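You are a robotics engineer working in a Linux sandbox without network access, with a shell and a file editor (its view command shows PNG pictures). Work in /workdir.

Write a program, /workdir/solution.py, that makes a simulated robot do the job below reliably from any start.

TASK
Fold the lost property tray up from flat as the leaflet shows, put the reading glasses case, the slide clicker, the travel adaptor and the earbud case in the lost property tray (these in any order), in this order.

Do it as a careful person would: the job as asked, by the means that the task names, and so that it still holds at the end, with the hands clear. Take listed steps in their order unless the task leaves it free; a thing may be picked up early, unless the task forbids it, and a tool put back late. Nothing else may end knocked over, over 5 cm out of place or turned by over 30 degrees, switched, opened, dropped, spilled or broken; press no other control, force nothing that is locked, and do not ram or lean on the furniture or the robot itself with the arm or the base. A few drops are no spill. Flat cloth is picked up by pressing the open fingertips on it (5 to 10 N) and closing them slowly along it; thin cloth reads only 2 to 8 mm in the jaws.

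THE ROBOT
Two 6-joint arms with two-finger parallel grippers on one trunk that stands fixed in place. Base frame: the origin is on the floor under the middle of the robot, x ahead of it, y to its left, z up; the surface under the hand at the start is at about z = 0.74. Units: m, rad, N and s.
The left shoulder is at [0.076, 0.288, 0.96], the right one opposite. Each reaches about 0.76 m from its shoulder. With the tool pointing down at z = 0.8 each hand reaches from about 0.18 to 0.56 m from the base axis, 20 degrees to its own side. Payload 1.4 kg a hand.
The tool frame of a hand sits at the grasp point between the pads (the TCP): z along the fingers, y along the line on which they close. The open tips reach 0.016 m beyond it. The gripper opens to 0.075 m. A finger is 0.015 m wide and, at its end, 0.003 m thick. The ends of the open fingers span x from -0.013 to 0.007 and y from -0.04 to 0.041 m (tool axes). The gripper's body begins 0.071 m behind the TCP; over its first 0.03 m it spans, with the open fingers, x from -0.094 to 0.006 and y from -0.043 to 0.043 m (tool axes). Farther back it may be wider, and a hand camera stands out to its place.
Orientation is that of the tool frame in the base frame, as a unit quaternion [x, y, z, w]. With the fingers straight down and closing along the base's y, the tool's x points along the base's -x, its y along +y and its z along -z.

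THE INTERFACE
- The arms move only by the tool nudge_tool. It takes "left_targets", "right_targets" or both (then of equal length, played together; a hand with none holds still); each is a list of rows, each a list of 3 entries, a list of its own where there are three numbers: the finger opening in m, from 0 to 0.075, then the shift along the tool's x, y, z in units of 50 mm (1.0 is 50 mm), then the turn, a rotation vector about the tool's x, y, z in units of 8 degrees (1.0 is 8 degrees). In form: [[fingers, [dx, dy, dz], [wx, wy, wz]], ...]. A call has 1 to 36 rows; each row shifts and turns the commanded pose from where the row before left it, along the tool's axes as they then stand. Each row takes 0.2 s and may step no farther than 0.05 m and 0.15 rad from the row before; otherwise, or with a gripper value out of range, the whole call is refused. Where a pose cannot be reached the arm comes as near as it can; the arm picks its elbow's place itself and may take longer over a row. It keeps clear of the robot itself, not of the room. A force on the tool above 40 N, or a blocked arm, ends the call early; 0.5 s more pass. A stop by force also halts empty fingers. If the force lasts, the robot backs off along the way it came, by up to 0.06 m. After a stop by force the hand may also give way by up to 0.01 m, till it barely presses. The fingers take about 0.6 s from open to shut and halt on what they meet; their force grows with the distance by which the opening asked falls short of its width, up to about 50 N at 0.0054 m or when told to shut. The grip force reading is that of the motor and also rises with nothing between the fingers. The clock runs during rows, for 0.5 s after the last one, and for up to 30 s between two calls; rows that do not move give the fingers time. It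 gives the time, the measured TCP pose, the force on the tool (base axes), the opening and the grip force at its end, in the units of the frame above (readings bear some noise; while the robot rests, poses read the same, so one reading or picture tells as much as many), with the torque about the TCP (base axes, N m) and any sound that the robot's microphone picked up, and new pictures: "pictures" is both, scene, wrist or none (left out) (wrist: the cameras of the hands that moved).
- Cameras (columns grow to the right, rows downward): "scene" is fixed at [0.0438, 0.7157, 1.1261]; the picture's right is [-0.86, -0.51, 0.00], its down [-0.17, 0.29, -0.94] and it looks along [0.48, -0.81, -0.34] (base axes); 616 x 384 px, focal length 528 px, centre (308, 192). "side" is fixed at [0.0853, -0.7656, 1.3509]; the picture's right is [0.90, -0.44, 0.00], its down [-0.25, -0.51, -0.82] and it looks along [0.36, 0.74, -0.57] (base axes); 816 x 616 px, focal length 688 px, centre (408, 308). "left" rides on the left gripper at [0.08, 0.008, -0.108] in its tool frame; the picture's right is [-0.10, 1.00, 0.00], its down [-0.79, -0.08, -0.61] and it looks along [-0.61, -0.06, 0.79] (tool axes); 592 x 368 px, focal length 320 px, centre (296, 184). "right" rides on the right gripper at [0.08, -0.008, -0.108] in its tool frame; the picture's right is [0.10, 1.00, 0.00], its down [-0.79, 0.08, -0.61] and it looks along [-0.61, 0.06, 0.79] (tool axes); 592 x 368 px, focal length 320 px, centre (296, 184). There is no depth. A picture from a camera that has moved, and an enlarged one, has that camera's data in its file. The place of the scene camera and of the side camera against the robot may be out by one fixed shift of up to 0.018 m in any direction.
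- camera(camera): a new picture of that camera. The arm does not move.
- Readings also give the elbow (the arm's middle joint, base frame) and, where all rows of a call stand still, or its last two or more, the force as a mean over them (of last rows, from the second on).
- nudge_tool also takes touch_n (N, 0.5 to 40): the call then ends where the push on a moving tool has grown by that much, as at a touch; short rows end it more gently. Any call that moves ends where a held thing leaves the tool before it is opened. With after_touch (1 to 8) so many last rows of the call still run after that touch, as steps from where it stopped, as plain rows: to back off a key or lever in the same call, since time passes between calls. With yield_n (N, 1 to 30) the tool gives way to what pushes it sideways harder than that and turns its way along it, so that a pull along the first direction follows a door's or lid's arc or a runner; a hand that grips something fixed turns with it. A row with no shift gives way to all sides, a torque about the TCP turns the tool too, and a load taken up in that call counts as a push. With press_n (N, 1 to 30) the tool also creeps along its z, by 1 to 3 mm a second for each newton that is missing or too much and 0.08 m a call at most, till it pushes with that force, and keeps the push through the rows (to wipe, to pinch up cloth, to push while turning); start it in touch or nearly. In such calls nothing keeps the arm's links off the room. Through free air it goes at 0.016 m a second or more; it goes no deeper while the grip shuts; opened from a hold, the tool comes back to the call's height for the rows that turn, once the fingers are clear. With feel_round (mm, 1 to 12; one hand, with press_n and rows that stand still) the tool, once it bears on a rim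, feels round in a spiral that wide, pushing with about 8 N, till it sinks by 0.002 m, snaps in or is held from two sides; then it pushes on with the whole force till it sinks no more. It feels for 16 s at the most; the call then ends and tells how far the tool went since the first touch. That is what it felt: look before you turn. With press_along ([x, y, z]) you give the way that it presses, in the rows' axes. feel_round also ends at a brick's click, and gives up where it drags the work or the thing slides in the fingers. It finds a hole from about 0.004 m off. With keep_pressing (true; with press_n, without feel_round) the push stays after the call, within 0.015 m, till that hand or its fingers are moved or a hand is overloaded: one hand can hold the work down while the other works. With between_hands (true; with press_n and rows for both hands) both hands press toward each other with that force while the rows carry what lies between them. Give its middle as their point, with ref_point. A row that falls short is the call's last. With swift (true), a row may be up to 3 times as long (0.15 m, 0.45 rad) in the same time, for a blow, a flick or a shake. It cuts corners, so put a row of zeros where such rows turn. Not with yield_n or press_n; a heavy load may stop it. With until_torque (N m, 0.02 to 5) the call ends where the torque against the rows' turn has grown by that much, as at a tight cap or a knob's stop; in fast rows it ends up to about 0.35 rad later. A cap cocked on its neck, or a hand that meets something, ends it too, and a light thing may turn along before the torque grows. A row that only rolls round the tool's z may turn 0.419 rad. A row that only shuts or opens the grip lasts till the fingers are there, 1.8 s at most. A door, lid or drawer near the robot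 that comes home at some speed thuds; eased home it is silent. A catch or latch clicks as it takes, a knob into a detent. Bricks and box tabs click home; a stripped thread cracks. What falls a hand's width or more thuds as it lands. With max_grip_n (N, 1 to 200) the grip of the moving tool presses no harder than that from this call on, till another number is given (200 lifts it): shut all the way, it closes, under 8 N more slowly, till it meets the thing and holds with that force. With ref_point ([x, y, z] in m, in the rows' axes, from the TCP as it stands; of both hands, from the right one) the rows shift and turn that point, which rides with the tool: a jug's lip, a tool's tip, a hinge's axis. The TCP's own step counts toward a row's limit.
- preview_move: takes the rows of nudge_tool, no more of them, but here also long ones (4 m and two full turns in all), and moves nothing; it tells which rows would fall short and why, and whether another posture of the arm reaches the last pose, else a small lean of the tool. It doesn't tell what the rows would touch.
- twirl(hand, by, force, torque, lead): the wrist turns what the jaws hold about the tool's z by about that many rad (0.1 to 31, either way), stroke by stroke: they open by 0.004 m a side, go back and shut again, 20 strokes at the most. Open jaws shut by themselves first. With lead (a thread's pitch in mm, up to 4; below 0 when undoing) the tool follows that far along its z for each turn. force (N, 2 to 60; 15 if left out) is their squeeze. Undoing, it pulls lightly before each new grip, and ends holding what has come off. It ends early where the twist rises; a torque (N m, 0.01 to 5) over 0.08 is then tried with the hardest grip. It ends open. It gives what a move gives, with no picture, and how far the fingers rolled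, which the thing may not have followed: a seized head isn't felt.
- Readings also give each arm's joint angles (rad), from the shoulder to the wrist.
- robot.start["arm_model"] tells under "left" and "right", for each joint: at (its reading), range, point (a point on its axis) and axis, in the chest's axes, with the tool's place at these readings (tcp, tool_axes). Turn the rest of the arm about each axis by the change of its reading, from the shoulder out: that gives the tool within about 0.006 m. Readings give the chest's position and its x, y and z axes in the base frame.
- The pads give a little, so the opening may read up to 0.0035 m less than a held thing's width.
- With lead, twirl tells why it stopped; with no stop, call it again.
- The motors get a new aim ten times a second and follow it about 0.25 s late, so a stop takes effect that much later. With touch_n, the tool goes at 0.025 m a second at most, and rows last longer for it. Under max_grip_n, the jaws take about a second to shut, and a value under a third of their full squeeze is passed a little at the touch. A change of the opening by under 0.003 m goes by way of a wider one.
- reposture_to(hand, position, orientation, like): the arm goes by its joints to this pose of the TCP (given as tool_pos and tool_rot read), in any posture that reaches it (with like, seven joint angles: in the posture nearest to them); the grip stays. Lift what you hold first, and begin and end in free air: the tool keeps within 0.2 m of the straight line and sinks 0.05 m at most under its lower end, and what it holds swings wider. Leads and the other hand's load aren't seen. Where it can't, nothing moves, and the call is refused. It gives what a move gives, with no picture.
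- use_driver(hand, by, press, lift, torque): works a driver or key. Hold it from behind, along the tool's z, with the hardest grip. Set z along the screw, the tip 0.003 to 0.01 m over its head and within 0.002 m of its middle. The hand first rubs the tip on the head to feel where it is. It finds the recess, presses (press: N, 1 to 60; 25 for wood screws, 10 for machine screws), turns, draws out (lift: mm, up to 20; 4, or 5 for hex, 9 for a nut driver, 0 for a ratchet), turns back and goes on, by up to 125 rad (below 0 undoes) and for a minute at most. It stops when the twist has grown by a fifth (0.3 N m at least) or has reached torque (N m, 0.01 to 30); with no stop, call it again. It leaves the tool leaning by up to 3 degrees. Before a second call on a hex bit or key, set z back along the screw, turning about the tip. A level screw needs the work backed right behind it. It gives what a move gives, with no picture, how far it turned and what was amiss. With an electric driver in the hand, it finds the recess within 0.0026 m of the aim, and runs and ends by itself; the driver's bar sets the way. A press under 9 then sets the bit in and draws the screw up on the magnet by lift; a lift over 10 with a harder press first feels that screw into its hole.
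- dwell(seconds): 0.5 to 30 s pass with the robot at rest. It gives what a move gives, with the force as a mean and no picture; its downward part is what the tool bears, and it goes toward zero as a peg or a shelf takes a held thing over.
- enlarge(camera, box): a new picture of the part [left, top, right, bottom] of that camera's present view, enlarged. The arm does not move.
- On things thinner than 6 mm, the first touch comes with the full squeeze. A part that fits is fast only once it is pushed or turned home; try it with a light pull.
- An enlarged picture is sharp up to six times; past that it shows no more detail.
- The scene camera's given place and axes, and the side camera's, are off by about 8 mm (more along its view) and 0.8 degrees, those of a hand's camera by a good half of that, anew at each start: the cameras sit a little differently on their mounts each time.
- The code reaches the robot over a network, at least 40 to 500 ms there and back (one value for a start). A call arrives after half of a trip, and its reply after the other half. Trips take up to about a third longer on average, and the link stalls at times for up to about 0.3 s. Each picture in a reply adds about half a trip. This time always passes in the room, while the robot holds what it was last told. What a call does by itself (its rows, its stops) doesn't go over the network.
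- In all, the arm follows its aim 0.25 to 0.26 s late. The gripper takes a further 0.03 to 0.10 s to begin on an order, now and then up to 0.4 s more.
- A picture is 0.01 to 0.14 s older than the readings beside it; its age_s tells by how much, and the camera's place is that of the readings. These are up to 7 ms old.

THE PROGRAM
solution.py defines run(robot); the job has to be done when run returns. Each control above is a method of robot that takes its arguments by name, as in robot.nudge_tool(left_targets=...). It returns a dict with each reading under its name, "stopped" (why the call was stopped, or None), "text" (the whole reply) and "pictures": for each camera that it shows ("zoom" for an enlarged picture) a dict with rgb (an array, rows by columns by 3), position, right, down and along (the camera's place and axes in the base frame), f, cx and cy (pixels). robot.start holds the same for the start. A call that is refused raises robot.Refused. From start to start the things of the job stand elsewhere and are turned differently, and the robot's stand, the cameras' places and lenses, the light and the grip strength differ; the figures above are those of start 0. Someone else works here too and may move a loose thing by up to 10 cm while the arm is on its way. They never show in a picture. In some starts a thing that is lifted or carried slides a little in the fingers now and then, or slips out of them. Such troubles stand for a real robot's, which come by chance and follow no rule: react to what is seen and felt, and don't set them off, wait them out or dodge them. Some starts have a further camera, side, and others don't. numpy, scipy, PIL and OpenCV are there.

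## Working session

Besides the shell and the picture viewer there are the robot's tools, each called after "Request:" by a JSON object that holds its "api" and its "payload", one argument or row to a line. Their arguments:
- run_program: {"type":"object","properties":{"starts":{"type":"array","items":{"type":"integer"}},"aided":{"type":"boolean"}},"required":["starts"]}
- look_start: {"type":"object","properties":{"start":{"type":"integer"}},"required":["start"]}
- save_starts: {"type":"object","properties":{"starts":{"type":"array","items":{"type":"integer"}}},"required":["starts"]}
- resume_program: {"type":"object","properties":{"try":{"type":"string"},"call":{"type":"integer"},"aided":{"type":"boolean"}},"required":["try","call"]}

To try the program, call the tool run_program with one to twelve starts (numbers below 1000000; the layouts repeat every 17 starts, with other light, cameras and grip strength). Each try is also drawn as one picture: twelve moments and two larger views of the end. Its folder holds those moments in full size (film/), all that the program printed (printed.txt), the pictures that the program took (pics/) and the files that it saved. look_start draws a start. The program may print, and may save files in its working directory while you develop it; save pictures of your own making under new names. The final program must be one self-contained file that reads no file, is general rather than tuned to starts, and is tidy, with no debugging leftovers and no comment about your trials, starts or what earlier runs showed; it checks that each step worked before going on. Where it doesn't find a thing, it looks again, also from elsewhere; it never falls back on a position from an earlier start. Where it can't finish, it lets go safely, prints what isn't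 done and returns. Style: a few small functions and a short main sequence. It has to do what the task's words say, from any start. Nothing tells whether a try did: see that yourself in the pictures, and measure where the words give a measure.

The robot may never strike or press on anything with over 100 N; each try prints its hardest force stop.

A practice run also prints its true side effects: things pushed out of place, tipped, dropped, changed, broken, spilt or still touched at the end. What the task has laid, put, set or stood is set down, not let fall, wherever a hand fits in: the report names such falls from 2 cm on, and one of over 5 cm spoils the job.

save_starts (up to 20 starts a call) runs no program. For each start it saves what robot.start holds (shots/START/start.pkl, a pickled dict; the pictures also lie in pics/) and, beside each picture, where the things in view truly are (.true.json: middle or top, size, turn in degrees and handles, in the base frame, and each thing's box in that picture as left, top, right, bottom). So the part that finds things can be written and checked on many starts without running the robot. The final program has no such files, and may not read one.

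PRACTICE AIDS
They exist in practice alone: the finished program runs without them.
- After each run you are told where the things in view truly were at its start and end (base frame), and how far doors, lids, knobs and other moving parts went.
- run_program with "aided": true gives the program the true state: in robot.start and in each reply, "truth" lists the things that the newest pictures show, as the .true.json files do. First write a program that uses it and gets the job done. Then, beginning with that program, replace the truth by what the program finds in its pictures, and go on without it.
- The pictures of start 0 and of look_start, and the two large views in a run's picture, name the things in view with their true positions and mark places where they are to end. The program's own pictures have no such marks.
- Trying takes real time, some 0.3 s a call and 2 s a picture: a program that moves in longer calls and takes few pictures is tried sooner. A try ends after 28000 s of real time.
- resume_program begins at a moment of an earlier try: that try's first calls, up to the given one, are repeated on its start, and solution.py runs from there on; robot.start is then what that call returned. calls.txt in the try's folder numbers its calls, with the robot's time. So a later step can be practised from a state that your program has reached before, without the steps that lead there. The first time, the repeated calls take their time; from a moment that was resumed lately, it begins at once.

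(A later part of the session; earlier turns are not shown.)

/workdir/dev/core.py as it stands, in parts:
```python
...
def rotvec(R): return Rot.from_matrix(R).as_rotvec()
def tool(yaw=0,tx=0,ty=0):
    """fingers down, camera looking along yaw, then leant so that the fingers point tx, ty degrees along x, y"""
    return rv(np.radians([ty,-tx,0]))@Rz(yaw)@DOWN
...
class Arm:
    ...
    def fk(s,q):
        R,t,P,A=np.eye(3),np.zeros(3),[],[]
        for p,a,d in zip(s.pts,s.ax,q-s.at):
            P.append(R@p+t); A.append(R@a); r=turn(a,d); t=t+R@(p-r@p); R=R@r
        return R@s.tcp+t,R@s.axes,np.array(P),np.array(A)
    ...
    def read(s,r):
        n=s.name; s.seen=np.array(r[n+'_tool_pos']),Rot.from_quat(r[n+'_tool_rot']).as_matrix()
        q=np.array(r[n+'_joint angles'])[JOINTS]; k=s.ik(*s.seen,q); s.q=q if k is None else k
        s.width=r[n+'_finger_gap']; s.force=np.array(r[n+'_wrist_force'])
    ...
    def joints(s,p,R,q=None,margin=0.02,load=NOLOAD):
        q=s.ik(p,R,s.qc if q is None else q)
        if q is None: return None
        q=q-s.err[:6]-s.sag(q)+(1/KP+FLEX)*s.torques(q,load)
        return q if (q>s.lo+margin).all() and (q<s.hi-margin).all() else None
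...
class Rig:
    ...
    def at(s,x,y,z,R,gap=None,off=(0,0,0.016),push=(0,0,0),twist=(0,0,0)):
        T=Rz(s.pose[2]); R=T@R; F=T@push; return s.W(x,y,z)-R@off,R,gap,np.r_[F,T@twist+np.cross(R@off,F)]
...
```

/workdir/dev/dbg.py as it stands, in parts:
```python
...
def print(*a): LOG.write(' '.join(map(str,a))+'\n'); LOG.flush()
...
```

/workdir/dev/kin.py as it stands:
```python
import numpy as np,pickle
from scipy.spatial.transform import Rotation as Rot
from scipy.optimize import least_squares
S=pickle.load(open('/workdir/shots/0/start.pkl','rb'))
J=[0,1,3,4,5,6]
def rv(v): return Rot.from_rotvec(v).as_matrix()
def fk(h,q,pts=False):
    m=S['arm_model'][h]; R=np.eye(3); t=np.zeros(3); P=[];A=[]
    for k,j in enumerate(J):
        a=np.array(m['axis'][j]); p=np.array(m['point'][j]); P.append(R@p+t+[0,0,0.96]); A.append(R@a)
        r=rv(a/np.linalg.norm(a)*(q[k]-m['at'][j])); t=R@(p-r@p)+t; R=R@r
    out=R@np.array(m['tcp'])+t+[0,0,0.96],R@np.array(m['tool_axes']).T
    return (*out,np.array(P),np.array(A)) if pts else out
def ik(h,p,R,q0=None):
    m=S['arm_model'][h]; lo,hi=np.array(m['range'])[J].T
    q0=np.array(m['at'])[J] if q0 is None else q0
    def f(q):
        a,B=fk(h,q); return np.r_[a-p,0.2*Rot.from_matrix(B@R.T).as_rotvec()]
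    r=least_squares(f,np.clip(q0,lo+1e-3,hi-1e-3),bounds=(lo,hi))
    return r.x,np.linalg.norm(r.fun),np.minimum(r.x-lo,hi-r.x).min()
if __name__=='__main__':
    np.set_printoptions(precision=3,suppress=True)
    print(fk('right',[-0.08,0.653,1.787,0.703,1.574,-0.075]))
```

```bash
cd /workdir && cat dev/core.py && cat dev/dbg.py
```

```text
DOWN=np.diag([-1.,1,-1]); JOINTS=[0,1,3,4,5,6]
SAG=np.radians([0,0.1,0.05,0.75,1.0,0]); LAG=np.radians([0.14,0.28,0.15,0.25,0.18,0.24])
def turn(axis,a):
    x,y,z=axis; K=np.array([[0,-z,y],[z,0,-x],[-y,x,0]]); return np.eye(3)+np.sin(a)*K+(1-np.cos(a))*K@K
def rotvec(R): return Rot.from_matrix(R).as_rotvec()
def tool(yaw=0,tx=0,ty=0):
    """fingers down, camera looking along yaw, then leant so that the fingers point tx, ty degrees along x, y"""
    return rv(np.radians([ty,-tx,0]))@Rz(yaw)@DOWN
KP=np.array([80,80,80,10,10,10.]); FLEX=np.radians([0.1,0.1,0.05,0.75,1.0,0.5]); NOLOAD=np.zeros(6)
class Unreachable(Exception): pass
class Arm:
    def __init__(s,name,start):
        m=start['arm_model'][name]; s.name=name; s.side=1 if name=='left' else -1
        chest=np.array(start['chest position'])
        s.at=np.array(m['at'])[JOINTS]; s.lo,s.hi=np.array(m['range'])[JOINTS].T
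        s.pts=np.array(m['point'])[JOINTS]+chest; ax=np.array(m['axis'])[JOINTS]; s.ax=ax/np.linalg.norm(ax,axis=1)[:,None]
        s.tcp=np.array(m['tcp'])+chest; s.axes=Rot.from_matrix(np.array(m['tool_axes']).T).as_matrix()
        s.err=np.zeros(12); s.read(start); s.gap=min(0.075,s.width); s.sync()
    def fk(s,q):
        R,t,P,A=np.eye(3),np.zeros(3),[],[]
        for p,a,d in zip(s.pts,s.ax,q-s.at):
            P.append(R@p+t); A.append(R@a); r=turn(a,d); t=t+R@(p-r@p); R=R@r
        return R@s.tcp+t,R@s.axes,np.array(P),np.array(A)
    def ik(s,p,R,q):
        for _ in range(30):
            a,B,P,A=s.fk(q); e=np.r_[p-a,0.2*rotvec(R@B.T)]
            if e@e<1e-10: return q
            Jm=np.vstack([np.cross(A,a-P).T,0.2*A.T]); d=np.linalg.solve(Jm.T@Jm+1e-5*np.eye(6),Jm.T@e)
            q=q+d*min(1,0.4/np.abs(d).max())
        return None
    def sag(s,q):
        p,R,P,A=s.fk(q); tau=np.zeros(6)
        for c,m,j in(((P[1]+P[2])/2,1.4,2),((P[2]+P[3])/2,1.0,3),(P[4],0.8,4),(p+R@[-0.044,0,-0.11],0.9,6)):
            tau[:j]+=(A[:j]*np.cross(c-P[:j],[0,0,-9.8*m])).sum(1)
        return SAG*tau
    def read(s,r):
        n=s.name; s.seen=np.array(r[n+'_tool_pos']),Rot.from_quat(r[n+'_tool_rot']).as_matrix()
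        q=np.array(r[n+'_joint angles'])[JOINTS]; k=s.ik(*s.seen,q); s.q=q if k is None else k
        s.width=r[n+'_finger_gap']; s.force=np.array(r[n+'_wrist_force'])
    def true(s):
        return s.fk(s.q+s.sag(s.q)+s.err[:6]-FLEX*KP*(s.qc+s.trim-s.q)*s.load.any())[:2]
    def sync(s): s.cmd=s.seen; s.qc=s.q; s.trim=np.zeros(6); s.load=NOLOAD; s.goal=s.true()
    def torques(s,q,load):
        p,R,P,A=s.fk(q); return np.cross(A,p-P)@load[:3]+A@load[3:]
    def joints(s,p,R,q=None,margin=0.02,load=NOLOAD):
        q=s.ik(p,R,s.qc if q is None else q)
        if q is None: return None
        q=q-s.err[:6]-s.sag(q)+(1/KP+FLEX)*s.torques(q,load)
        return q if (q>s.lo+margin).all() and (q<s.hi-margin).all() else None
def between(a,b,f): return a[0]+f*(b[0]-a[0]),rv(f*rotvec(b[1]@a[1].T))@a[1]
STIFF=[]
class Rig:
    def __init__(s,robot):
        s.robot=robot; s.r=robot.start; s.left,s.right=s.arms=[Arm(n,robot.start) for n in('left','right')]
        s.pose=None; s.ang={}; s.truth={}; s.note(s.r)
    def note(s,r):
        for t in r.get('truth',[]): s.truth[t['name'].replace('lost property tray','').strip() or 'tray']=t
    def W(s,x,y,z): return np.array([s.pose[0],s.pose[1],TABLE])+Rz(s.pose[2])@[x,y,z]
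    def local(s,p): return Rz(-s.pose[2])@(p-[s.pose[0],s.pose[1],TABLE])
    def at(s,x,y,z,R,gap=None,off=(0,0,0.016),push=(0,0,0),twist=(0,0,0)):
        T=Rz(s.pose[2]); R=T@R; F=T@push; return s.W(x,y,z)-R@off,R,gap,np.r_[F,T@twist+np.cross(R@off,F)]
    def path(s,arm,ways,step,ang):
        a,g,q,la,out=arm.goal,arm.gap,arm.qc,arm.load,[]
        for w in ways:
            b=(a[0] if w[0] is None else np.array(w[0],float),a[1] if w[1] is None else w[1]); gg=g if w[2] is None else w[2]
            lb=w[3] if len(w)>3 else NOLOAD
            n=max(1,int(np.ceil(max(np.linalg.norm(lb-la)/5,np.linalg.norm(lb[3:]-la[3:])/0.4,np.linalg.norm(b[0]-a[0])/step,np.linalg.norm(rotvec(b[1]@a[1].T))/ang))))
            for i in range(1,n+1):
                q=arm.joints(*between(a,b,i/n),q,load=la+(lb-la)*i/n)
                if q is None: raise Unreachable(f'{arm.name} hand cannot reach {between(a,b,i/n)[0].round(3)}')
                out.append((q,gg))
            a,g,la=b,gg,lb
        return out,(a,la)
    def play(s,paths,hold=0,**kw):
        n=max(map(len,paths.values()))+hold; rows={}
        for arm,path in paths.items():
            rows[arm]=[]
            for q,g in path+path[-1:]*(n-len(path)):
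                p,R=arm.cmd; arm.cmd=arm.fk(q+arm.trim)[:2]; arm.qc=q; arm.gap=g
                rows[arm].append([float(np.clip(g,0,0.075)),(R.T@(arm.cmd[0]-p)/0.05).round(6).tolist(),(rotvec(R.T@arm.cmd[1])/np.radians(8)).round(6).tolist()])
        pics=kw.pop('pictures','none')
        for i in range(0,n,36):
            s.r=s.robot.nudge_tool(**{a.name+'_targets':r[i:i+36] for a,r in rows.items()},pictures=pics if i+36>=n else 'none',**kw); s.note(s.r)
            for a in s.arms: a.read(s.r); STIFF.append(np.r_[a.qc+a.trim-a.q,a.torques(a.q,np.r_[a.force,s.r[a.name+'_wrist_torque']])])
            short=[k for k in s.r if 'out of reach' in k or 'short' in k]
            if s.r['stopped'] or short:
                print('STOP',s.r['stopped'],[(k,s.r[k]) for k in short])
                for a in paths: a.sync()
                return False
        return True
    def go(s,plans,step=0.03,ang=0.11,**kw):
        paths={}; goals={}
        for arm,w in plans.items(): paths[arm],goals[arm]=s.path(arm,[w] if isinstance(w,tuple) else w,step,ang)
        for arm in goals: arm.goal,arm.load=goals[arm]
        return s.play(paths,**kw)
    def swing(s,plans,**kw):
        """by the joints, through free air"""
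        paths={}
        for arm,(p,R,g,*_) in plans.items():
            q=arm.joints(p,R)
            if q is None: raise Unreachable(f'{arm.name} hand cannot reach {np.round(p,3)}')
            arm.trim=np.zeros(6); arm.load=NOLOAD; g=arm.gap if g is None else g
            for n in range(1,99):
                Q=[arm.qc+(q-arm.qc)*i/n for i in range(n+1)]; F=[arm.fk(k) for k in Q]
                if all(np.linalg.norm(a[0]-b[0])<0.038 and np.linalg.norm(rotvec(a[1].T@b[1]))<0.125 for a,b in zip(F,F[1:])): break
            paths[arm]=[(k,g) for k in Q[1:]]; arm.goal=np.array(p,float),R
        return s.play(paths,**kw)
    def settle(s,arms,tol=0.001,tries=3):
        for _ in range(tries):
            todo=[a for a in arms if np.linalg.norm(a.fk(a.q)[0]-a.fk(a.qc)[0])>tol]
            if not todo: break
            for a in todo: a.trim=np.clip(a.trim+a.qc-a.q,-0.012,0.012)
            s.play({a:[(a.qc,a.gap)] for a in todo})
    def shot(s,arm):
        r=s.r if arm.name in s.r.get('pictures',{}) else s.robot.camera(camera=arm.name); s.note(r)
        pic=r['pictures'][arm.name]; pic.update(arm=arm,q=arm.q,gap=arm.width,sag=arm.sag(arm.q),tool=arm.fk(arm.q)[:2]); return pic
def hand_cam(pic,err,slack=np.zeros(6)):
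    """the true tool pose and camera pose of a hand's picture"""
    p0,R0=pic['tool']; c,C=cam_of(pic); p,R=pic['arm'].fk(pic['q']+pic['sag']+err[:6]+slack)[:2]
    return (p,R),(p+R@(R0.T@(c-p0)+err[6:9]),R@rv(err[9:])@R0.T@C)
def find_tip(rgb,uv,w=45):
    x0,y0=int(uv[0]-w),int(uv[1]-w); v=rgb[y0:y0+2*w+15,x0:x0+2*w].max(2).astype(np.float32)
    v=cv2.resize(v,None,fx=3,fy=3,interpolation=cv2.INTER_LINEAR)
    n,lab=cv2.connectedComponents((v<62).astype(np.uint8)); low=lab[-1][lab[-1]>0]
    if not len(low): return None
    ys,xs=np.nonzero(lab==np.bincount(low).argmax()); top=ys.min()
    if top<9 or top>len(v)-30 or np.ptp(xs[ys<top+24])>45: return None
    cx=int(xs[ys<top+9].mean()); col=v[top-9:top+15,cx]; mid=(col[0]+col[-1])/2
    y=top-9+np.interp(-mid,-np.minimum.accumulate(col),np.arange(24))
    return np.array([x0+(xs[(ys>y+3)&(ys<y+9)].mean()-1)/3,y0+(y-1)/3])
def tip_marks(pics):
    out=[]
    for sg in(1,-1):
        P=np.array([0.0055,sg*(pics[0]['gap']/2+0.0015),0.0155]); p,R=pics[0]['tool']
        T=find_tip(np.percentile([k['rgb'] for k in pics],65,axis=0),proj(pics[0],cam_of(pics[0]),p+R@P))
        if T is not None and np.isfinite(T).all(): out.append((P,T))
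    return out
def coarse_blank(pics):
    cell=0.005; X,Y=np.meshgrid(np.arange(0,0.95,cell),np.arange(-0.65,0.65,cell),indexing='ij')
    P=np.stack([X,Y,0*X+TABLE],-1); vote=np.zeros(X.shape,np.float32)
    for pic in pics:
        card,table,_=classify(pic['rgb']); cam=cam_of(pic); uv=proj(pic,cam,P).astype(np.float32)
        vote+=cv2.remap(card.astype(np.float32)-table,uv[...,0],uv[...,1],cv2.INTER_LINEAR)*((P-cam[0])@cam[1][:,2]>0.05)
    best=(-1e9,)
    for psi in range(-90,90,2):
        m=np.zeros((121,121),np.uint8)
        for k in NAMES: cv2.fillPoly(m,[((PANELS[k][3]@Rz(psi).T)[:,1::-1]/cell+60).round().astype(np.int32)],1)
        t=2*m.astype(np.float32)-cv2.dilate(m,np.ones((13,13),np.uint8))
        _,v,_,(j,i)=cv2.minMaxLoc(cv2.filter2D(vote,-1,t,borderType=cv2.BORDER_CONSTANT)); best=max(best,(v,X[i,j],Y[i,j],psi))
    return np.array(best[1:],float)
ERR_SD=np.r_[.008,.015,.015,.05,.035,.035,[.005]*3,[.009]*3]; SLACK_SD=np.radians([.15,.1,.1,.3,.3,.25])
def calibrate(g,pics):
    marks={a:tip_marks([p for p in pics if p['arm'] is a]) for a in g.arms}
    def part(x,p): i=3+12*g.arms.index(p['arm']); return x[i:i+12]
    def model(x):
        return (*frames(x[:3],{}),[hand_cam(p,part(x,p),x[27+6*i:33+6*i] if len(x)>27 else 0)[1] for i,p in enumerate(pics)])
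    def extra(x):
        out=[]
        for a in g.arms:
            p=next(k for k in pics if k['arm'] is a); (t,R),cam=hand_cam(p,part(x,p))
            out+=[(proj(p,cam,t+R@P)-uv)/0.7 for P,uv in marks[a]]
        return np.concatenate(out+[[]])
    sd=np.r_[.02,.02,4,ERR_SD,ERR_SD]; x0=np.r_[g.pose,np.zeros(24)]
    x,info=fit(pics,model,x0,sd,(45,45,30,20,12),extra=extra)
    pad=np.zeros(6*len(pics))
    x,info=fit(pics,model,np.r_[x,pad],np.r_[sd,np.tile(SLACK_SD,len(pics))],(8,4),np.r_[x0,pad],extra)
    g.pose=x[:3]
    for i,a in enumerate(g.arms): a.err=x[3+12*i:15+12*i]; a.goal=a.true()
    print('CAL',g.pose,info['inl'],info['tot'],round(info['rms'],2),[len(m) for m in marks.values()],[(np.degrees(a.err[:6]).round(1),(a.err[6:9]*1e3).round(1)) for a in g.arms])
    return model(x)
def view(arm,target,dist,yaw,lean):
    """tool pose whose camera, lean degrees off straight down, has target in the clear part of its picture"""
    R=Rz(yaw)@rv([0,np.radians(20-lean),0])@DOWN
    return np.array(target)-R@(np.array([0.08,0,-0.108])+dist*np.array([-np.sin(0.35),0,np.cos(0.35)])),R,0.075
def home(arm): return np.array([0.27,0.3*arm.side,0.96]),DOWN,0.075
def reachable_view(arm,target,dist,yaw,leans):
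    for d in(dist,dist-0.03,dist-0.06):
        for lean in leans:
            v=view(arm,target,d,yaw,lean)
            if v[0][2]>TABLE+0.1 and v[0][0]>0.17 and arm.joints(*v[:2],arm.at,0.08) is not None: return v
def survey(g):
    g.pose=coarse_blank(list(g.robot.start['pictures'].values())); print('coarse',g.pose)
    g.swing({a:home(a) for a in g.arms}); pics=[]
    for a in g.arms:
        for x,y,dist,yaw in((0,0.13,0.34,-5),(0,0.05,0.33,-45),(0,0.1,0.3,-85),(-0.03,0.17,0.26,-45),(0.04,0.17,0.26,10)):
            v=reachable_view(a,g.W(x,y*a.side,0),dist,yaw*a.side,(10,20,30,40,50))
            if v: g.swing({a:v},hold=2,pictures='wrist'); pics.append(g.shot(a))
        g.swing({a:home(a)})
    g.calpics=pics
    return calibrate(g,pics)
import pickle
from PIL import Image
np.set_printoptions(precision=4,suppress=True,linewidth=200)
LOG=open('log.txt','w')
def print(*a): LOG.write(' '.join(map(str,a))+'\n'); LOG.flush()
def tkey(g,k):
    flip=(g.truth['tray']['yaw']-g.pose[2])%360>180; w=k.split()
    a={'back':'N','front':'F'} if not flip else {'back':'F','front':'N'}; b={'right':'L','left':'R'} if not flip else {'right':'R','left':'L'}
    if w[-1]=='ear': return 'e'+a[w[1]]+b[w[0]]
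    if len(w)==2: return a[w[0]]
    return {'outer':'o','wall':'t','inner':'i'}[w[1]]+b[w[0]]
def state(g):
    t=g.truth['tray']; d=g.local(np.array(t['centre']))*1000
    return ' '.join(sorted(f"{tkey(g,k)}={t['now']:.1f}" for k,t in g.truth.items() if 'now' in t and abs(t['now'])>0.25))+f" | tray {d[0]:.0f},{d[1]:.0f},{d[2]:.0f} {(t['yaw']-g.pose[2])%180-90:.0f} tilt {t['tilt']}"
def show(g,a,tag='',off=(0,0,0.016)):
    p,R=a.true(); f=lambda p,R:(g.local(p+R@np.array(off))*1000).round(0).astype(int)
    print(tag,a.name[0],'tip',f(p,R),'aim',f(*a.goal),'gap',round(a.width*1000),'|',state(g))
def zoom(g,P,half,name,cam='scene'):
    c=g.robot.start['pictures'][cam]; H,W=c['rgb'].shape[:2]; u,v=proj(c,cam_of(c),np.array(P)); w=half*c['f']/((P-c['position'])@c['along']); h=w*H/W
    r=g.robot.enlarge(camera=cam,box=[int(max(0,u-w)),int(max(0,v-h)),int(min(W,u+w)),int(min(H,v+h))]); g.note(r)
    Image.fromarray(r['pictures']['zoom']['rgb']).save(f'z{len(ZN):02d}_{name}.png'); ZN.append(1)
def snap(g,a,name):
    pic=g.shot(a); Image.fromarray(pic['rgb']).save(f'z{len(ZN):02d}_{name}.png'); ZN.append(1); return pic
ZN=[]
def keep(pic): return {k:(v.name if k=='arm' else v) for k,v in pic.items() if k!='cls'}
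def refit(g):
    "aided: follow the blank's true movement"
    t=g.truth['tray']; now=np.r_[t['centre'][:2],t['yaw']%180-90]
    if hasattr(g,'t0'): g.pose=g.pose+now-g.t0
    g.t0=now
def sh(g,A,t):
    p,R=A.true(); print(t,[(g.local(p+R@[0,k*A.width/2,0.016])*1000).round().astype(int).tolist() for k in(1,-1)],round(A.width*1e3,1),g.r[A.name+'_grip_force'],(Rz(-g.pose[2])@A.force).round().astype(int),state(g))
```

```bash
cd /workdir && ls runs | tail -8; cat dev/e13.py; for r in 019 021 022; do echo == $r; cut -c1-150 runs/*$r*/log.txt | head -42; done
```

```text
015_start16
016_start4
017_start4
018_start4
019_start4
020_start16
021_start4
022_start8
def hold(g,B,x,y,n=25):
    H=lambda z,n=0:g.at(x,y,z,tool(0,10,-22*B.side),0.0,push=(0,0,-n))
    g.swing({B:H(0.09)}); g.go({B:[H(0.012),H(0.003,n)]},step=0.02); sh(g,B,'hold'); return H
def wall(g,A,a,Y):
    out=np.array([a,0,0.]); yaw=-90*A.side; sg=-np.sign(tool(yaw)[:,1]@out); S=lambda t:sh(g,A,t)
    def P(x,z,rho,gap,w=None,down=0,M=0,inw=0):
        return g.at(a*(0.0765-x),Y,z,tool(yaw,a*rho),gap,(0,sg*(gap if w is None else w)/2,0.016),(-a*inw,0,-down),(0,-a*M,0))
    g.swing({A:P(0.014,0.07,-2.4,0.075)},max_grip_n=26); g.go({A:P(0.014,0.012,-2.4,0.075)},hold=1); g.settle([A])
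    g.go({A:P(0.014,0.003,-2.4,0.075,down=26,M=-0.3)}); S('down')
    g.go({A:P(0.012,0.003,-2.4,0.04,0.066,26,-0.2,3)},hold=5); S('close')
    g.go({A:P(0.012,0.003,13,0.04,0.064,26,0.3,3)},ang=0.05); S('13')
    g.go({A:P(0.008,0.003,30,0.04,0.058,24,0.5,3)},ang=0.05); S('30')
    for i in range(2):
        g.go({A:[P(0.003,0.003,15,0.04,0.056,10),P(0.003,0.003,12,0.07,down=10),P(0.003,0.003,-1,0.07,down=20)]},hold=1); S('open')
        g.go({A:P(0.003,0.003,-1,0.03,0.052,22)},hold=4); S('close')
        g.go({A:P(0.003,0.003,30,0.03,0.05,22,0.5)},ang=0.06,hold=1); S('30')
    g.go({A:P(0.0015,0.02,0,0.0,None,20,0.6)},hold=6,max_grip_n=200); S('clamp')
    g.go({A:P(0.009,0.025,18,0.0,None,15,0.8)},hold=2); S('over')
    g.note(g.robot.dwell(seconds=30)); S('30 s')
    g.go({A:P(-0.003,0.025,-10,0.0)}); g.go({A:P(0.03,0.025,0,0.075)},hold=3); S('free')
    def T(th,rest,r=0.043):
        c,s=np.cos(np.radians(th)),np.sin(np.radians(th)); F=0.017*min(max(th-rest,0),0.4*th+9)/r; x=-0.053*c if c>0 else -r*c
        return g.at(a*(0.0765-x+0.0015*s),Y,r*s+0.0015-0.0015*c,tool(yaw),0.075,(0,-sg*0.0375,0.016),F*np.array([-a*s,0,c])+[0,0,-0.25*F*s])
    rest=53
    for top in(135,155,175):
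        g.go({A:T(rest-8,rest)})
        for t0,t1 in((rest,95),(100,120),(125,top)):
            g.go({A:[T(t,rest) for t in np.arange(t0,t1+1,5)]}); S(f' push {t1}')
        rest=0.6*(top-15)
        g.go({A:[T(t,rest) for t in np.arange(top,rest-20,-10)]}); S('free')
    g.go({A:P(0.04,0.1,0,0.075)}); refit(g)
def run(robot):
    g=Rig(robot); survey(g); L,A=g.arms; print(state(g)); refit(g)
    H=hold(g,L,0.01,0.11)
    try: wall(g,A,-1,-0.085)
    except Unreachable as e: print(e)
    pickle.dump(STIFF,open('stiff.pkl','wb')); zoom(g,g.W(0,0,0.02),0.25,'end','side')
== 019
coarse [0.41 0.   6.  ]
CAL [ 0.3933 -0.0024  6.8318] 1314 1632 0.18 [2, 2] [(array([ 0.4, -0.6, -0.5,  2. ,  1.2,  1.4]), array([-0.3,  0.2, -2.1])), (array([ 1.2, -0.9, -0.
 | tray 8,0,1 0 tilt 0
above [[-139.5, 8.4], [-64.5, 11.8]] 75.0 0.0 [-3.6 -6.6  2.6]  | tray 8,0,1 0 tilt 0
down [[-139.9, -2.1], [-65.0, 0.4]] 75.0 0.1 [-3.2 -4.7 31.5]  | tray 8,0,1 0 tilt 0
close [[-134.0, -1.7], [-69.1, 0.5]] 65.0 13.4 [-5.9 -2.1 30.5]  | tray 5,-0,1 -1 tilt 0
8 [[-133.2, 4.0], [-68.6, 0.6]] 64.7 11.6 [-11.7  -2.7  27.2] N=6.0 | tray 5,-0,1 -1 tilt 0
15 [[-131.9, 10.6], [-68.5, 0.4]] 64.2 16.4 [-6.3 -1.3 25. ] N=13.8 | tray 5,-0,1 -1 tilt 0
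20 [[-107.1, 8.7], [-71.4, 0.8]] 36.6 0.0 [-5.1 -3.9 22.4] N=0.3 | tray 3,1,1 -1 tilt 0
25 [[-85.6, 3.7], [-75.8, 1.1]] 10.2 0.1 [ 1.1  0.2 14.9] N=0.3 | tray -0,1,1 -1 tilt 0
open [[-143.6, 27.2], [-74.6, 0.9]] 73.9 0.0 [-4.   2.1 23.2] N=0.3 oR=0.4 | tray -2,3,1 -1 tilt 0
up [[-134.0, 91.9], [-61.7, 73.3]] 74.7 0.1 [ 0.  -0.6 -1.2] N=0.3 oR=0.4 | tray -2,2,1 -1 tilt 0
above [[-140.0, 7.9], [-65.4, 11.1]] 74.7 0.1 [ 5.5  4.5 -4. ] N=0.3 oR=0.4 | tray 8,1,1 0 tilt 0
down [[-139.7, -4.0], [-65.0, -1.9]] 74.7 0.3 [-4.  -4.3 32.4] N=0.3 oR=0.4 | tray 8,1,1 0 tilt 0
STOP stopped in row 2 (right hand): the force on the tool passed its limit at 40 N (the readings are from after the stop); the commanded pose is now t
close [[-138.0, 5.0], [-69.1, 6.3]] 68.9 0.0 [-0.2  1.8  1.3] N=0.3 oR=0.4 | tray 6,1,1 0 tilt 0
8 [[-130.2, 2.0], [-68.5, -0.9]] 61.8 21.3 [-10.5  -2.8  31.4] N=5.1 oR=0.3 | tray 8,1,1 0 tilt 0
15 [[-128.3, 10.0], [-68.0, 0.2]] 61.1 21.6 [-7.7 -0.6 29.8] N=13.2 oR=0.3 | tray 8,1,1 0 tilt 0
20 [[-126.7, 13.5], [-78.8, 0.5]] 49.7 22.1 [-1.   5.2 26.2] N=17.3 oR=0.3 | tray 8,1,1 0 tilt 0
25 [[-125.6, 16.9], [-79.2, 0.7]] 49.1 22.9 [-3.6  0.  26.3] N=21.3 oR=0.3 | tray 8,1,1 0 tilt 0
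30 [[-123.9, 20.2], [-78.6, 0.6]] 49.4 23.4 [-3.3  1.4 24.2] N=25.6 oR=0.3 | tray 8,1,1 0 tilt 0
38 [[-120.6, 26.0], [-78.6, 0.6]] 49.1 21.4 [-1.4 -0.1 20.6] N=33.4 oR=0.3 | tray 8,1,1 0 tilt 0
45 [[-116.7, 30.3], [-78.4, 1.0]] 48.3 24.1 [ 2.3  2.8 18.1] N=39.8 oR=0.3 | tray 8,1,1 0 tilt 0
== 021
coarse [0.41 0.   6.  ]
CAL [ 0.3932 -0.0026  6.8803] 1312 1633 0.18 [2, 2] [(array([ 0.5, -0.6, -0.5,  2. ,  1.1,  1.5]), array([-0.3,  0.4, -2. ])), (array([ 1.2, -0.9, -0.
 | tray 8,1,1 0 tilt 0
hold [[4, 112, 5], [4, 112, 5]] 0.0 45.6 [-2 -2 26]  | tray 8,1,1 0 tilt 0
down [[-142, -87, 2], [-67, -86, 4]] 74.9 0.0 [ 1  1 28]  | tray 8,1,1 0 tilt 0
close [[-128, -87, 3], [-66, -86, 6]] 62.0 22.3 [-5 -1 29] oR=0.5 | tray 8,1,1 0 tilt 0
13 [[-127, -88, 21], [-73, -87, 7]] 55.5 15.8 [-7 -1 29] N=18.1 oR=0.5 | tray 8,1,1 0 tilt 0
30 [[-124, -88, 35], [-81, -88, 9]] 49.5 21.8 [-6  0 26] N=33.2 oR=0.5 | tray 8,1,1 0 tilt 0
open [[-149, -86, 6], [-79, -85, 6]] 69.6 0.1 [ 2  2 22] N=9.9 oR=0.5 | tray 8,1,1 0 tilt 0
close [[-126, -86, 6], [-77, -86, 7]] 49.9 22.1 [ 0  1 24] N=9.1 oR=0.6 | tray 8,1,1 0 tilt 0
30 [[-122, -87, 34], [-80, -87, 8]] 49.4 22.7 [-2  0 24] N=40.4 oR=0.6 | tray 8,1,1 0 tilt 0
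open [[-148, -86, 6], [-79, -86, 6]] 69.8 0.1 [ 0  0 25] N=13.4 oR=0.6 | tray 8,1,1 0 tilt 0
close [[-126, -85, 6], [-77, -84, 7]] 49.1 23.4 [-3 -2 26] N=12.8 oR=0.7 | tray 8,1,1 -1 tilt 0
30 [[-122, -87, 34], [-80, -87, 9]] 48.3 23.8 [ 1  0 25] N=44.4 oR=0.7 | tray 8,1,1 -1 tilt 0
clamp [[-119, -86, 27], [-99, -86, 25]] 20.1 60.1 [-2  2 26] F=0.3 N=37.8 oL=0.6 oR=0.8 | tray 9,1,1 0 tilt 0
over [[-103, -88, 44], [-91, -88, 39]] 13.2 60.4 [-3  0 22] F=0.3 N=65.7 oL=0.6 oR=0.8 | tray 9,1,1 0 tilt 0
30 s [[-103, -88, 44], [-91, -88, 39]] 13.2 60.4 [-3  0 22] F=0.3 N=68.0 oL=0.6 oR=0.8 | tray 9,1,1 0 tilt 0
free [[-120, -82, 24], [-45, -82, 25]] 74.8 0.0 [-2  0  1] F=0.3 N=45.2 oL=0.6 oR=0.8 | tray 9,1,1 0 tilt 0
 push 95 [[11, -93, 46], [82, -92, 70]] 75.1 0.7 [-10  -5   0] F=0.3 N=96.4 eFL=1.1 oL=1.5 oR=0.4 | tray 63,13,4 22 tilt 1
 push 120 [[74, -79, 40], [141, -79, 74]] 75.1 1.2 [-9 -5  3] F=0.3 N=103.3 eFL=1.3 iR=2.5 oL=1.0 oR=1.8 tR=2.9 | tray 94,31,1 37 tilt 0
 push 135 [[72, -85, 17], [140, -84, 48]] 75.1 0.4 [-15  -7   5] F=0.3 N=98.9 eFL=1.3 iR=2.8 oL=0.9 oR=1.9 tR=3.2 | tray 95,31,1 38 tilt 0
free [[-107, -88, 30], [-32, -86, 29]] 74.8 0.0 [ 3  2 -1] F=0.3 N=54.9 eFL=1.3 iR=2.8 oL=1.5 oR=2.0 tR=1.0 | tray 95,31,3 38 tilt 1
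 push 95 [[-9, -70, 48], [64, -69, 66]] 74.8 0.0 [-7 -3  1] F=0.3 N=54.9 eFL=1.3 iR=2.8 oL=1.5 oR=2.0 tR=1.0 | tray 95,31,3 38 tilt 1
 push 120 [[80, -60, 45], [146, -61, 80]] 74.8 0.0 [-8 -4  1] F=0.3 N=54.9 eFL=1.3 iR=1.1 oL=1.5 oR=2.0 tR=1.0 | tray 95,31,3 38 tilt 1
 push 155 [[90, -55, 5], [157, -55, 39]] 74.8 0.1 [-4 -2  9] F=0.3 N=54.8 eFL=1.3 eNR=0.3 iR=2.6 oL=1.0 oR=2.0 tR=3.0 | tray 95,31,1 38 tilt 0
free [[-99, -86, 35], [-25, -85, 34]] 74.7 0.0 [ 3  1 -1] F=0.3 N=43.1 eFL=1.3 eNR=0.3 iR=2.6 oL=0.9 oR=2.0 tR=1.7 | tray 95,30,2 37 tilt 0
 push 95 [[-43, -73, 42], [31, -72, 51]] 74.7 0.1 [ 7  3 -1] F=0.3 N=43.1 eFL=1.3 eNR=0.3 iR=2.6 oL=0.9 oR=2.0 tR=1.7 | tray 95,30,2 37 tilt 0
 push 120 [[47, -63, 36], [117, -63, 63]] 74.7 0.0 [-9 -5  1] F=0.3 N=43.0 eFL=1.3 eNR=0.3 iR=2.6 oL=0.9 oR=2.1 tR=1.7 | tray 95,30,1 37 tilt 0
 push 175 [[77, -55, 8], [145, -54, 38]] 74.0 0.0 [-1 -1 22] F=0.3 N=43.0 eFL=1.3 eNR=0.3 iR=1.7 oL=0.9 oR=2.1 tR=1.7 | tray 95,30,1 37 tilt 0
free [[-81, -86, 42], [-6, -85, 41]] 74.7 0.0 [ 7  4 -2] F=0.3 N=42.0 eFL=1.2 eNR=0.3 iR=1.7 oL=0.9 oR=0.4 tR=1.1 | tray 92,28,1 36 tilt 0
== 022
coarse [  0.415  -0.04  -18.   ]
CAL [  0.402   -0.038  -16.2793] 1328 1685 0.18 [2, 2] [(array([-0.6, -0.8, -0.3,  2.1, -0.9,  2. ]), array([ 5.2,  8.3, -7.8])), (array([ 0.6, -1.5, 
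 | tray 5,3,1 -1 tilt 0
{'stopped': None, 'text': "left hand would fall short: row 2 (row 2: the arm would meet the robot's body; short by 0.198 m and 0.0 rad; no clear postu
down [[-139, -75, 5], [-64, -75, 8]] 75.2 0.0 [ 0 -1 28]  | tray 5,3,1 -1 tilt 0
close [[-130, -76, 5], [-68, -76, 8]] 61.7 25.4 [-7 -2 28] oR=0.3 | tray 3,3,1 -1 tilt 0
30 [[-109, -77, 30], [-77, -76, 10]] 38.8 0.1 [-3 -1 24] N=2.1 oR=0.6 | tray 5,5,2 -1 tilt 0
open [[-145, -74, 5], [-75, -74, 5]] 70.4 0.1 [0 2 6] N=2.1 oR=0.6 | tray 5,5,2 -1 tilt 0
STOP stopped in row 10 (left hand): the arm was blocked (hand on something outside); the commanded pose is now the measured one []
hold [[38, 17, 4], [38, 17, 4]] 0.0 39.0 [0 0 1] N=2.1 oR=0.6 | tray 4,3,1 -1 tilt 0
start [[-126, -67, 10], [-64, -67, 11]] 62.3 0.0 [-4 -7  1] N=2.1 oR=0.6 | tray 4,3,1 -1 tilt 0
STOP stopped in row 6 (left hand): the arm was blocked (hand on something outside); the commanded pose is now the measured one []
 push 30 [[-75, -54, 30], [-15, -54, 41]] 60.3 0.1 [ 0 -1  0] N=2.1 oR=0.6 | tray 5,2,1 -1 tilt 0
STOP stopped in row 7 (left hand): the arm was blocked (hand on something outside); the commanded pose is now the measured one []
 push 60 [[-49, -57, 46], [-18, -59, 52]] 31.3 0.1 [-2 -4  1] N=2.1 oR=0.6 | tray 4,1,1 -1 tilt 0
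STOP stopped in row 6 (left hand): the force on the tool passed its limit at 40 N (the readings are from after the stop); the commanded pose is now th
 push 90 [[-32, -60, 57], [-11, -61, 62]] 22.3 0.0 [ 5  5 -2] N=2.1 oL=0.4 oR=0.5 | tray 4,1,1 -1 tilt 0
STOP stopped in row 8 (left hand): the arm was blocked (hand on something outside); the commanded pose is now the measured one []
 push 120 [[11, -72, 48], [32, -73, 54]] 22.3 0.1 [ 2  2 -1] F=0.3 N=2.2 eFL=0.4 oL=0.7 oR=0.4 | tray -1,2,1 -1 tilt 0
STOP stopped in row 8 (left hand): the arm was blocked (hand on something outside); the commanded pose is now the measured one []
 push 145 [[-3, -91, 19], [19, -91, 23]] 22.3 0.1 [ 1  1 -1] F=0.3 N=2.2 eFL=0.4 oL=0.6 oR=0.4 | tray -1,1,1 -1 tilt 0
STOP stopped in row 7 (left hand): the arm was blocked (hand on something outside); the commanded pose is now the measured one []
 push 165 [[-16, -96, 7], [6, -97, 9]] 22.3 0.1 [ 0 -1  1] F=0.3 N=2.2 eFL=0.4 oL=0.6 oR=0.3 | tray -3,-1,1 -1 tilt 0
free [[-95, -75, 40], [-73, -74, 40]] 22.3 0.0 [-1 -4  0] F=0.3 N=2.2 eFL=0.4 oL=0.5 oR=0.3 | tray -3,-1,1 -1 tilt 0
up [[-96, -74, 90], [-73, -74, 89]] 22.3 0.1 [ 2  1 -1] F=0.3 N=2.2 eFL=0.4 oL=0.5 oR=0.3 | tray -3,-1,1 -1 tilt 0
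down [[62, -84, 6], [137, -84, 3]] 75.0 0.1 [ 3  1 25] F=0.3 N=2.2 eFL=0.4 eNL=0.3 oL=0.5 oR=0.3 | tray 5,3,1 -1 tilt 0
close [[64, -82, 6], [131, -82, 4]] 66.7 22.0 [ 3 -1 23] F=0.5 N=2.2 eFL=0.4 eNL=0.3 oL=0.5 oR=0.3 | tray 6,3,1 -1 tilt 0
30 [[72, -82, 8], [105, -82, 28]] 39.0 0.1 [ 2  2 26] N=2.2 eFL=0.3 eNL=0.3 oL=0.4 oR=0.4 | tray 4,4,2 -1 tilt 0
open [[71, -84, 2], [141, -84, 1]] 70.0 0.4 [-3 -3  4] N=2.3 eFL=0.3 eNL=0.3 oL=0.3 oR=0.3 | tray 4,3,1 -1 tilt 0
hold [[-55, 11, 5], [-55, 11, 5]] 0.0 41.4 [-6 -1 38] N=2.3 eFL=0.3 oL=0.5 oR=0.3 | tray 4,3,1 -1 tilt 0
STOP stopped in row 1 (left hand): the arm was blocked (hand on something outside); the commanded pose is now the measured one []
start [[74, -85, 2], [136, -85, 2]] 61.8 0.0 [-3 -3  0] N=2.3 eFL=0.3 oL=0.5 oR=0.3 | tray 5,2,1 -1 tilt 0
 push 30 [[6, -92, 15], [65, -93, 3]] 59.9 0.0 [-9 -7  0] N=2.3 eFL=0.3 | tray -38,12,2 -11 tilt 0
 push 60 [[10, -95, 24], [40, -96, 17]] 31.1 0.1 [ 5  3 -2] N=2.3 eFL=0.3 | tray -38,12,2 -11 tilt 0
 push 90 [[-36, -108, 30], [-15, -108, 22]] 22.3 0.0 [ 1 -1 -1] N=2.3 eFL=0.3 | tray -38,12,2 -11 tilt 0
 push 120 [[-84, -128, 17], [-64, -130, 7]] 22.3 0.0 [-3 -3  2] N=2.3 eFL=0.3 | tray -38,12,2 -11 tilt 0
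 push 145 [[-82, -129, 15], [-62, -130, 6]] 21.7 0.1 [ 4  4 11] N=2.3 eFL=0.3 | tray -39,12,1 -11 tilt 0
 push 165 [[-84, -129, 16], [-65, -131, 8]] 21.2 0.1 [-1  2 23] N=2.3 eFL=0.3 tR=0.5 | tray -39,12,1 -11 tilt 0
free [[70, -80, 46], [92, -80, 46]] 22.1 0.1 [-8 -3  1] N=2.3 eFL=0.3 tR=0.5 | tray -39,12,1 -11 tilt 0
up [[69, -79, 91], [91, -79, 91]] 22.1 0.1 [-1 -1  0] N=2.3 eFL=0.3 tR=0.5 | tray -39,12,1 -11 tilt 0
```

View /workdir/start0/pics/000_side.png

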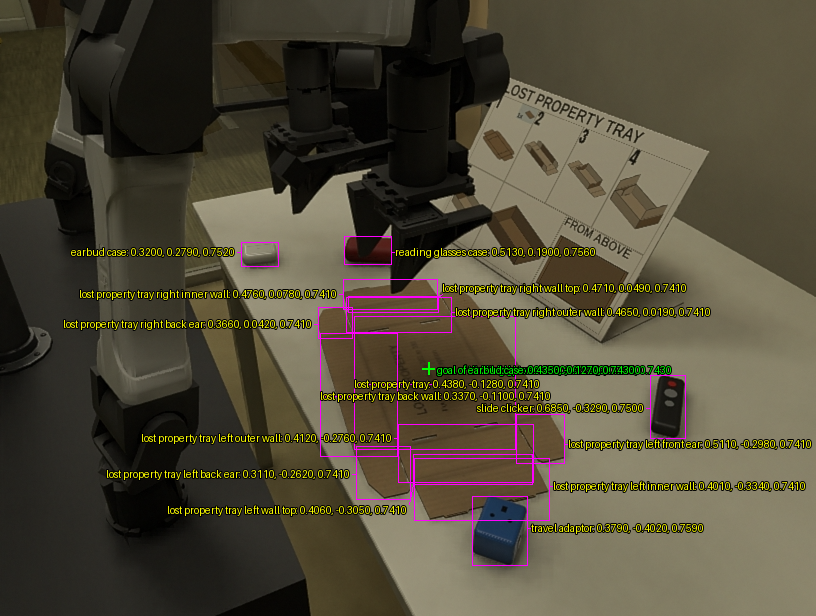

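```bash
cd /workdir && cat dev/dry.py | head -60; ls runs/022_start8; head -5 runs/022_start8/calls.txt | cut -c1-300
cat > /tmp/t1.py <<'E'
import pickle,sys
exec(open('/workdir/dev/vis.py').read()); exec(open('/workdir/dev/core.py').read())
np.set_printoptions(precision=3,suppress=True,linewidth=200)
class Rb: start=pickle.load(open('/workdir/shots/8/start.pkl','rb'))
g=Rig(Rb); L,A=g.arms
def rep(arm,w,tag):
    q0=arm.joints(w[0],w[1],arm.at); q=arm.joints(w[0],w[1],arm.at,load=w[3])
    p0,R0=arm.fk(q0)[:2]; p,R=arm.fk(q)[:2]
    print(tag,'off',(p-p0)*1e3,round(np.linalg.norm(p-p0)*1e3),'rot',round(np.linalg.norm(rotvec(R@R0.T)),2),'dq',q-q0)
g.pose=np.array([.402,-.038,-16.3])
rep(L,g.at(.038,.017,.003,tool(0,10,-22),0,push=(0,0,-28)),'022a')
rep(L,g.at(-.055,.011,.003,tool(0,10,-22),0,push=(0,0,-28)),'022b')
g.pose=np.array([.393,-.002,6.8])
rep(L,g.at(.01,.11,.003,tool(0,10,-22),0,push=(0,0,-25)),'021')
for a in(-1,1):
  for rho in(0,20,35):
    out=np.array([a,0,0.]); yaw=90; sg=-np.sign(tool(yaw)[:,1]@out)
    rep(A,g.at(a*.0635,-.085,.003,tool(yaw,a*rho),.06,(0,sg*.03,.016),(0,0,-25)),f'pinch {a} {rho}')
E
python3 /tmp/t1.py; cat dev/e14.py | head -30
```

```text
"""kinematic dry run of solution.py: python3 dev/dry.py START"""
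import sys,json,glob,pickle,os; sys.path.insert(0,'/workdir/dev')
from kin import *
class Fake:
    class Refused(Exception): pass
    def __init__(s,n):
        s.start=pickle.load(open(f'/workdir/shots/{n}/start.pkl','rb')); T={}
        for f in glob.glob(f'/workdir/shots/{n}/pics/*.true.json'):
            for t in json.load(open(f))['things']: T[t['name']]=t
        s.start['truth']=list(T.values()); s.r=dict(s.start); s.n=0
        s.P={h:(np.array(s.r[h+'_tool_pos']),Rot.from_quat(s.r[h+'_tool_rot']).as_matrix()) for h in('left','right')}
        s.q={h:np.array(s.r[h+'_joint angles'])[J] for h in s.P}
    def nudge_tool(s,**kw):
        s.n+=1; bad=[]; n=max(len(kw.get(h+'_targets',[])) for h in s.P); dmin=9
        for i in range(n):
            for h in s.P:
                if h+'_targets' not in kw: continue
                g,d,w=kw[h+'_targets'][i]; p,R=s.P[h]
                p=p+R@np.array(d)*0.05; R=R@rv(np.array(w)*np.radians(8)); s.P[h]=p,R
                if np.any(d) or np.any(w):
                    s.q[h],e,m=ik(h,p,R,s.q[h])
                    if e>1e-3 or m<0.03: bad.append((h,i,round(e,3),round(m,2),s.q[h].round(2).tolist()))
                s.r[h+'_tool_pos']=list(p); s.r[h+'_tool_rot']=list(Rot.from_matrix(R).as_quat()); s.r[h+'_finger_gap']=g
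                s.r[h+'_joint angles']=list(np.insert(s.q[h],2,0))
            A=[]
            for h in s.P:
                p,R,P,_=fk(h,s.q[h],True)
                loc=np.array([[0,0,0],[-0.02,0,-0.07],[-0.07,0,-0.07],[-0.044,0,-0.11],[-0.044,0,-0.16],[0.08,0,-0.108]])
                A.append((np.vstack([p+loc@R.T,P[3],P[4]]),np.array([0.01,0.045,0.045,0.035,0.04,0.02,0.05,0.05])))
            D=np.linalg.norm(A[0][0][:,None]-A[1][0][None],axis=2)-A[0][1][:,None]-A[1][1][None]; dmin=min(dmin,D.min())
        if bad: print('call',s.n,'REACH',bad[0],len(bad))
        if dmin<0.05: print('call',s.n,'CLOSE',round(dmin,3))
        s.r['text']=''; return dict(s.r,pictures={k:dict(v) for k,v in s.start['pictures'].items()})
    def __getattr__(s,k):
        def f(**kw):
            s.n+=1; r=dict(s.r); r['pictures']=dict(s.start['pictures'],zoom=s.start['pictures']['scene']); r['text']=''; return r
        return f
src=open('/workdir/solution.py').read(); os.makedirs('/tmp/dry',exist_ok=True); os.chdir('/tmp/dry')
G={}; exec(src,G); G['calibrate']=lambda g,p:None; G['run'](Fake(int(sys.argv[1]))); print('dry done')
calls.txt
film
film.png
log.txt
pics
printed.txt
solution.py
z00_pushed.png
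z01_pushed.png
z02_end.png
1 2.0 s nudge_tool
2 4.6 s nudge_tool
3 6.8 s nudge_tool
4 9.1 s nudge_tool
5 11.3 s nudge_tool
022a off [ -67.085   88.05  -113.257] 158 rot 0.43 dq [ 0.     0.192  0.096  0.092  0.221 -0.05 ]
022b off [-56.471  89.674 -81.503] 134 rot 0.41 dq [ 0.     0.16   0.084  0.115  0.217 -0.05 ]
021 off [-71.974  59.845 -61.182] 112 rot 0.37 dq [ 0.     0.127  0.069  0.126  0.187 -0.045]
pinch -1 0 off [-52.376 -15.438 -43.542] 70 rot 0.23 dq [ 0.     0.115  0.058 -0.011 -0.156  0.   ]
pinch -1 20 off [  0.744  11.033 -60.002] 61 rot 0.09 dq [ 0.     0.116  0.045 -0.21  -0.052 -0.041]
pinch -1 35 off [ 37.002  25.2   -86.852] 98 rot 0.25 dq [ 0.     0.117  0.032 -0.367  0.002 -0.069]
pinch 1 0 off [-30.262  -3.147 -92.676] 98 rot 0.12 dq [ 0.     0.157  0.066 -0.129 -0.08   0.   ]
pinch 1 20 off [-87.126 -30.333 -94.283] 132 rot 0.36 dq [ 0.     0.156  0.081  0.089 -0.154  0.041]
pinch 1 35 off [-115.174  -50.194 -107.381] 165 rot 0.51 dq [ 0.     0.155  0.086  0.234 -0.2    0.069]
K=0.011
def wall(g,A,B,a,Y):
    out=np.array([a,0,0.]); yaw=-90*A.side; sg=-np.sign(tool(yaw)[:,1]@out); S=lambda t:sh(g,A,t)
    def P(x,z,rho,gap,w=None,down=0,M=0,inw=0):
        return g.at(a*(0.0765-x),Y,z,tool(yaw,a*rho),gap,(0,sg*(gap if w is None else w)/2,0.016),(-a*inw,0,-down),(0,-a*M,0))
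    g.swing({A:P(0.014,0.06,-2.4,0.075)},max_grip_n=26); g.go({A:P(0.014,0.012,-2.4,0.075)},hold=1); g.settle([A])
    g.go({A:P(0.014,0.003,-2.4,0.075,down=24,M=-0.3)}); S('down')
    g.go({A:P(0.012,0.003,-2.4,0.04,0.066,24,-0.2,3)},hold=5); S('close')
    g.go({A:[P(0.012,0.003,12,0.04,0.064,24,0.2,3),P(0.008,0.003,32,0.04,0.058,24,0.3,2)]},ang=0.05); S('30')
    g.go({A:[P(0.003,0.003,15,0.04,0.056,10),P(0.003,0.003,12,0.07,down=8),P(0.003,0.003,-1,0.07,down=4)]},hold=1); S('open')
    H=lambda z,n=0,f=0:g.at(-a*0.045,Y+0.09*B.side,z,tool(0 if a<0 else -70*B.side,10,-30*B.side),0.0,push=(a*f,0,-n))
    g.swing({B:H(0.09)}); g.go({B:[H(0.012),H(0.003,28,3)]},step=0.02); sh(g,B,'hold')
    def T(th,rest,r=0.043):
        c,s=np.cos(np.radians(th)),np.sin(np.radians(th)); M=K*min(max(th-rest,0),0.4*th+9)
        x,z=(-0.053*c,0.053*s-0.009) if c>0 else (-r*c,r*s)
        e=np.radians(np.interp(th,[15,60,100,165],[-8,5,28,85])); F=M/((0.053 if c>0 else r)*np.sin(np.radians(th)-e))
        gap=np.interp(th,[30,70],[0.06,0.022]); lean=np.interp(th,[20,70],[0,22])
        return g.at(a*(0.0765-x+0.0015*s),Y,z+0.0015-0.0015*c,tool(yaw,0,-lean*A.side),gap,(0.004,-sg*gap/2,0.016),F*np.array([-a*np.cos(e),0,-np.sin(e)]))
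    g.go({A:T(11,11)}); S('start')
    for t0,t1,f in((15,30,5),(35,60,7),(65,90,8),(95,120,8),(125,145,6),(150,165,3)):
        g.go({A:[T(t,11) for t in np.arange(t0,t1+1,5)],B:H(0.003,28,f)}); S(f' push {t1}')
    zoom(g,g.W(0,0,0.05),0.25,'pushed','side')
    g.go({A:[T(t,90) for t in np.arange(165,70,-10)]}); S('free')
    p,R=A.goal; g.go({A:(p+[0,0,0.05],R,None),B:H(0.1)}); S('up'); refit(g); g.swing({a:home(a) for a in g.arms})
def run(robot):
    g=Rig(robot); survey(g); L,R=g.arms; print(state(g)); refit(g)
    r=robot.preview_move(left_targets=[[0.07,[0,0,3],[0,0,0]],[0.07,[5,0,0],[0,0,0]]]); print({k:v for k,v in r.items() if k!='pictures'})
    for a,Y in((-1,-0.075),(1,-0.085)):
        try: wall(g,R,L,a,Y)
        except Unreachable as e: print(e); break
```

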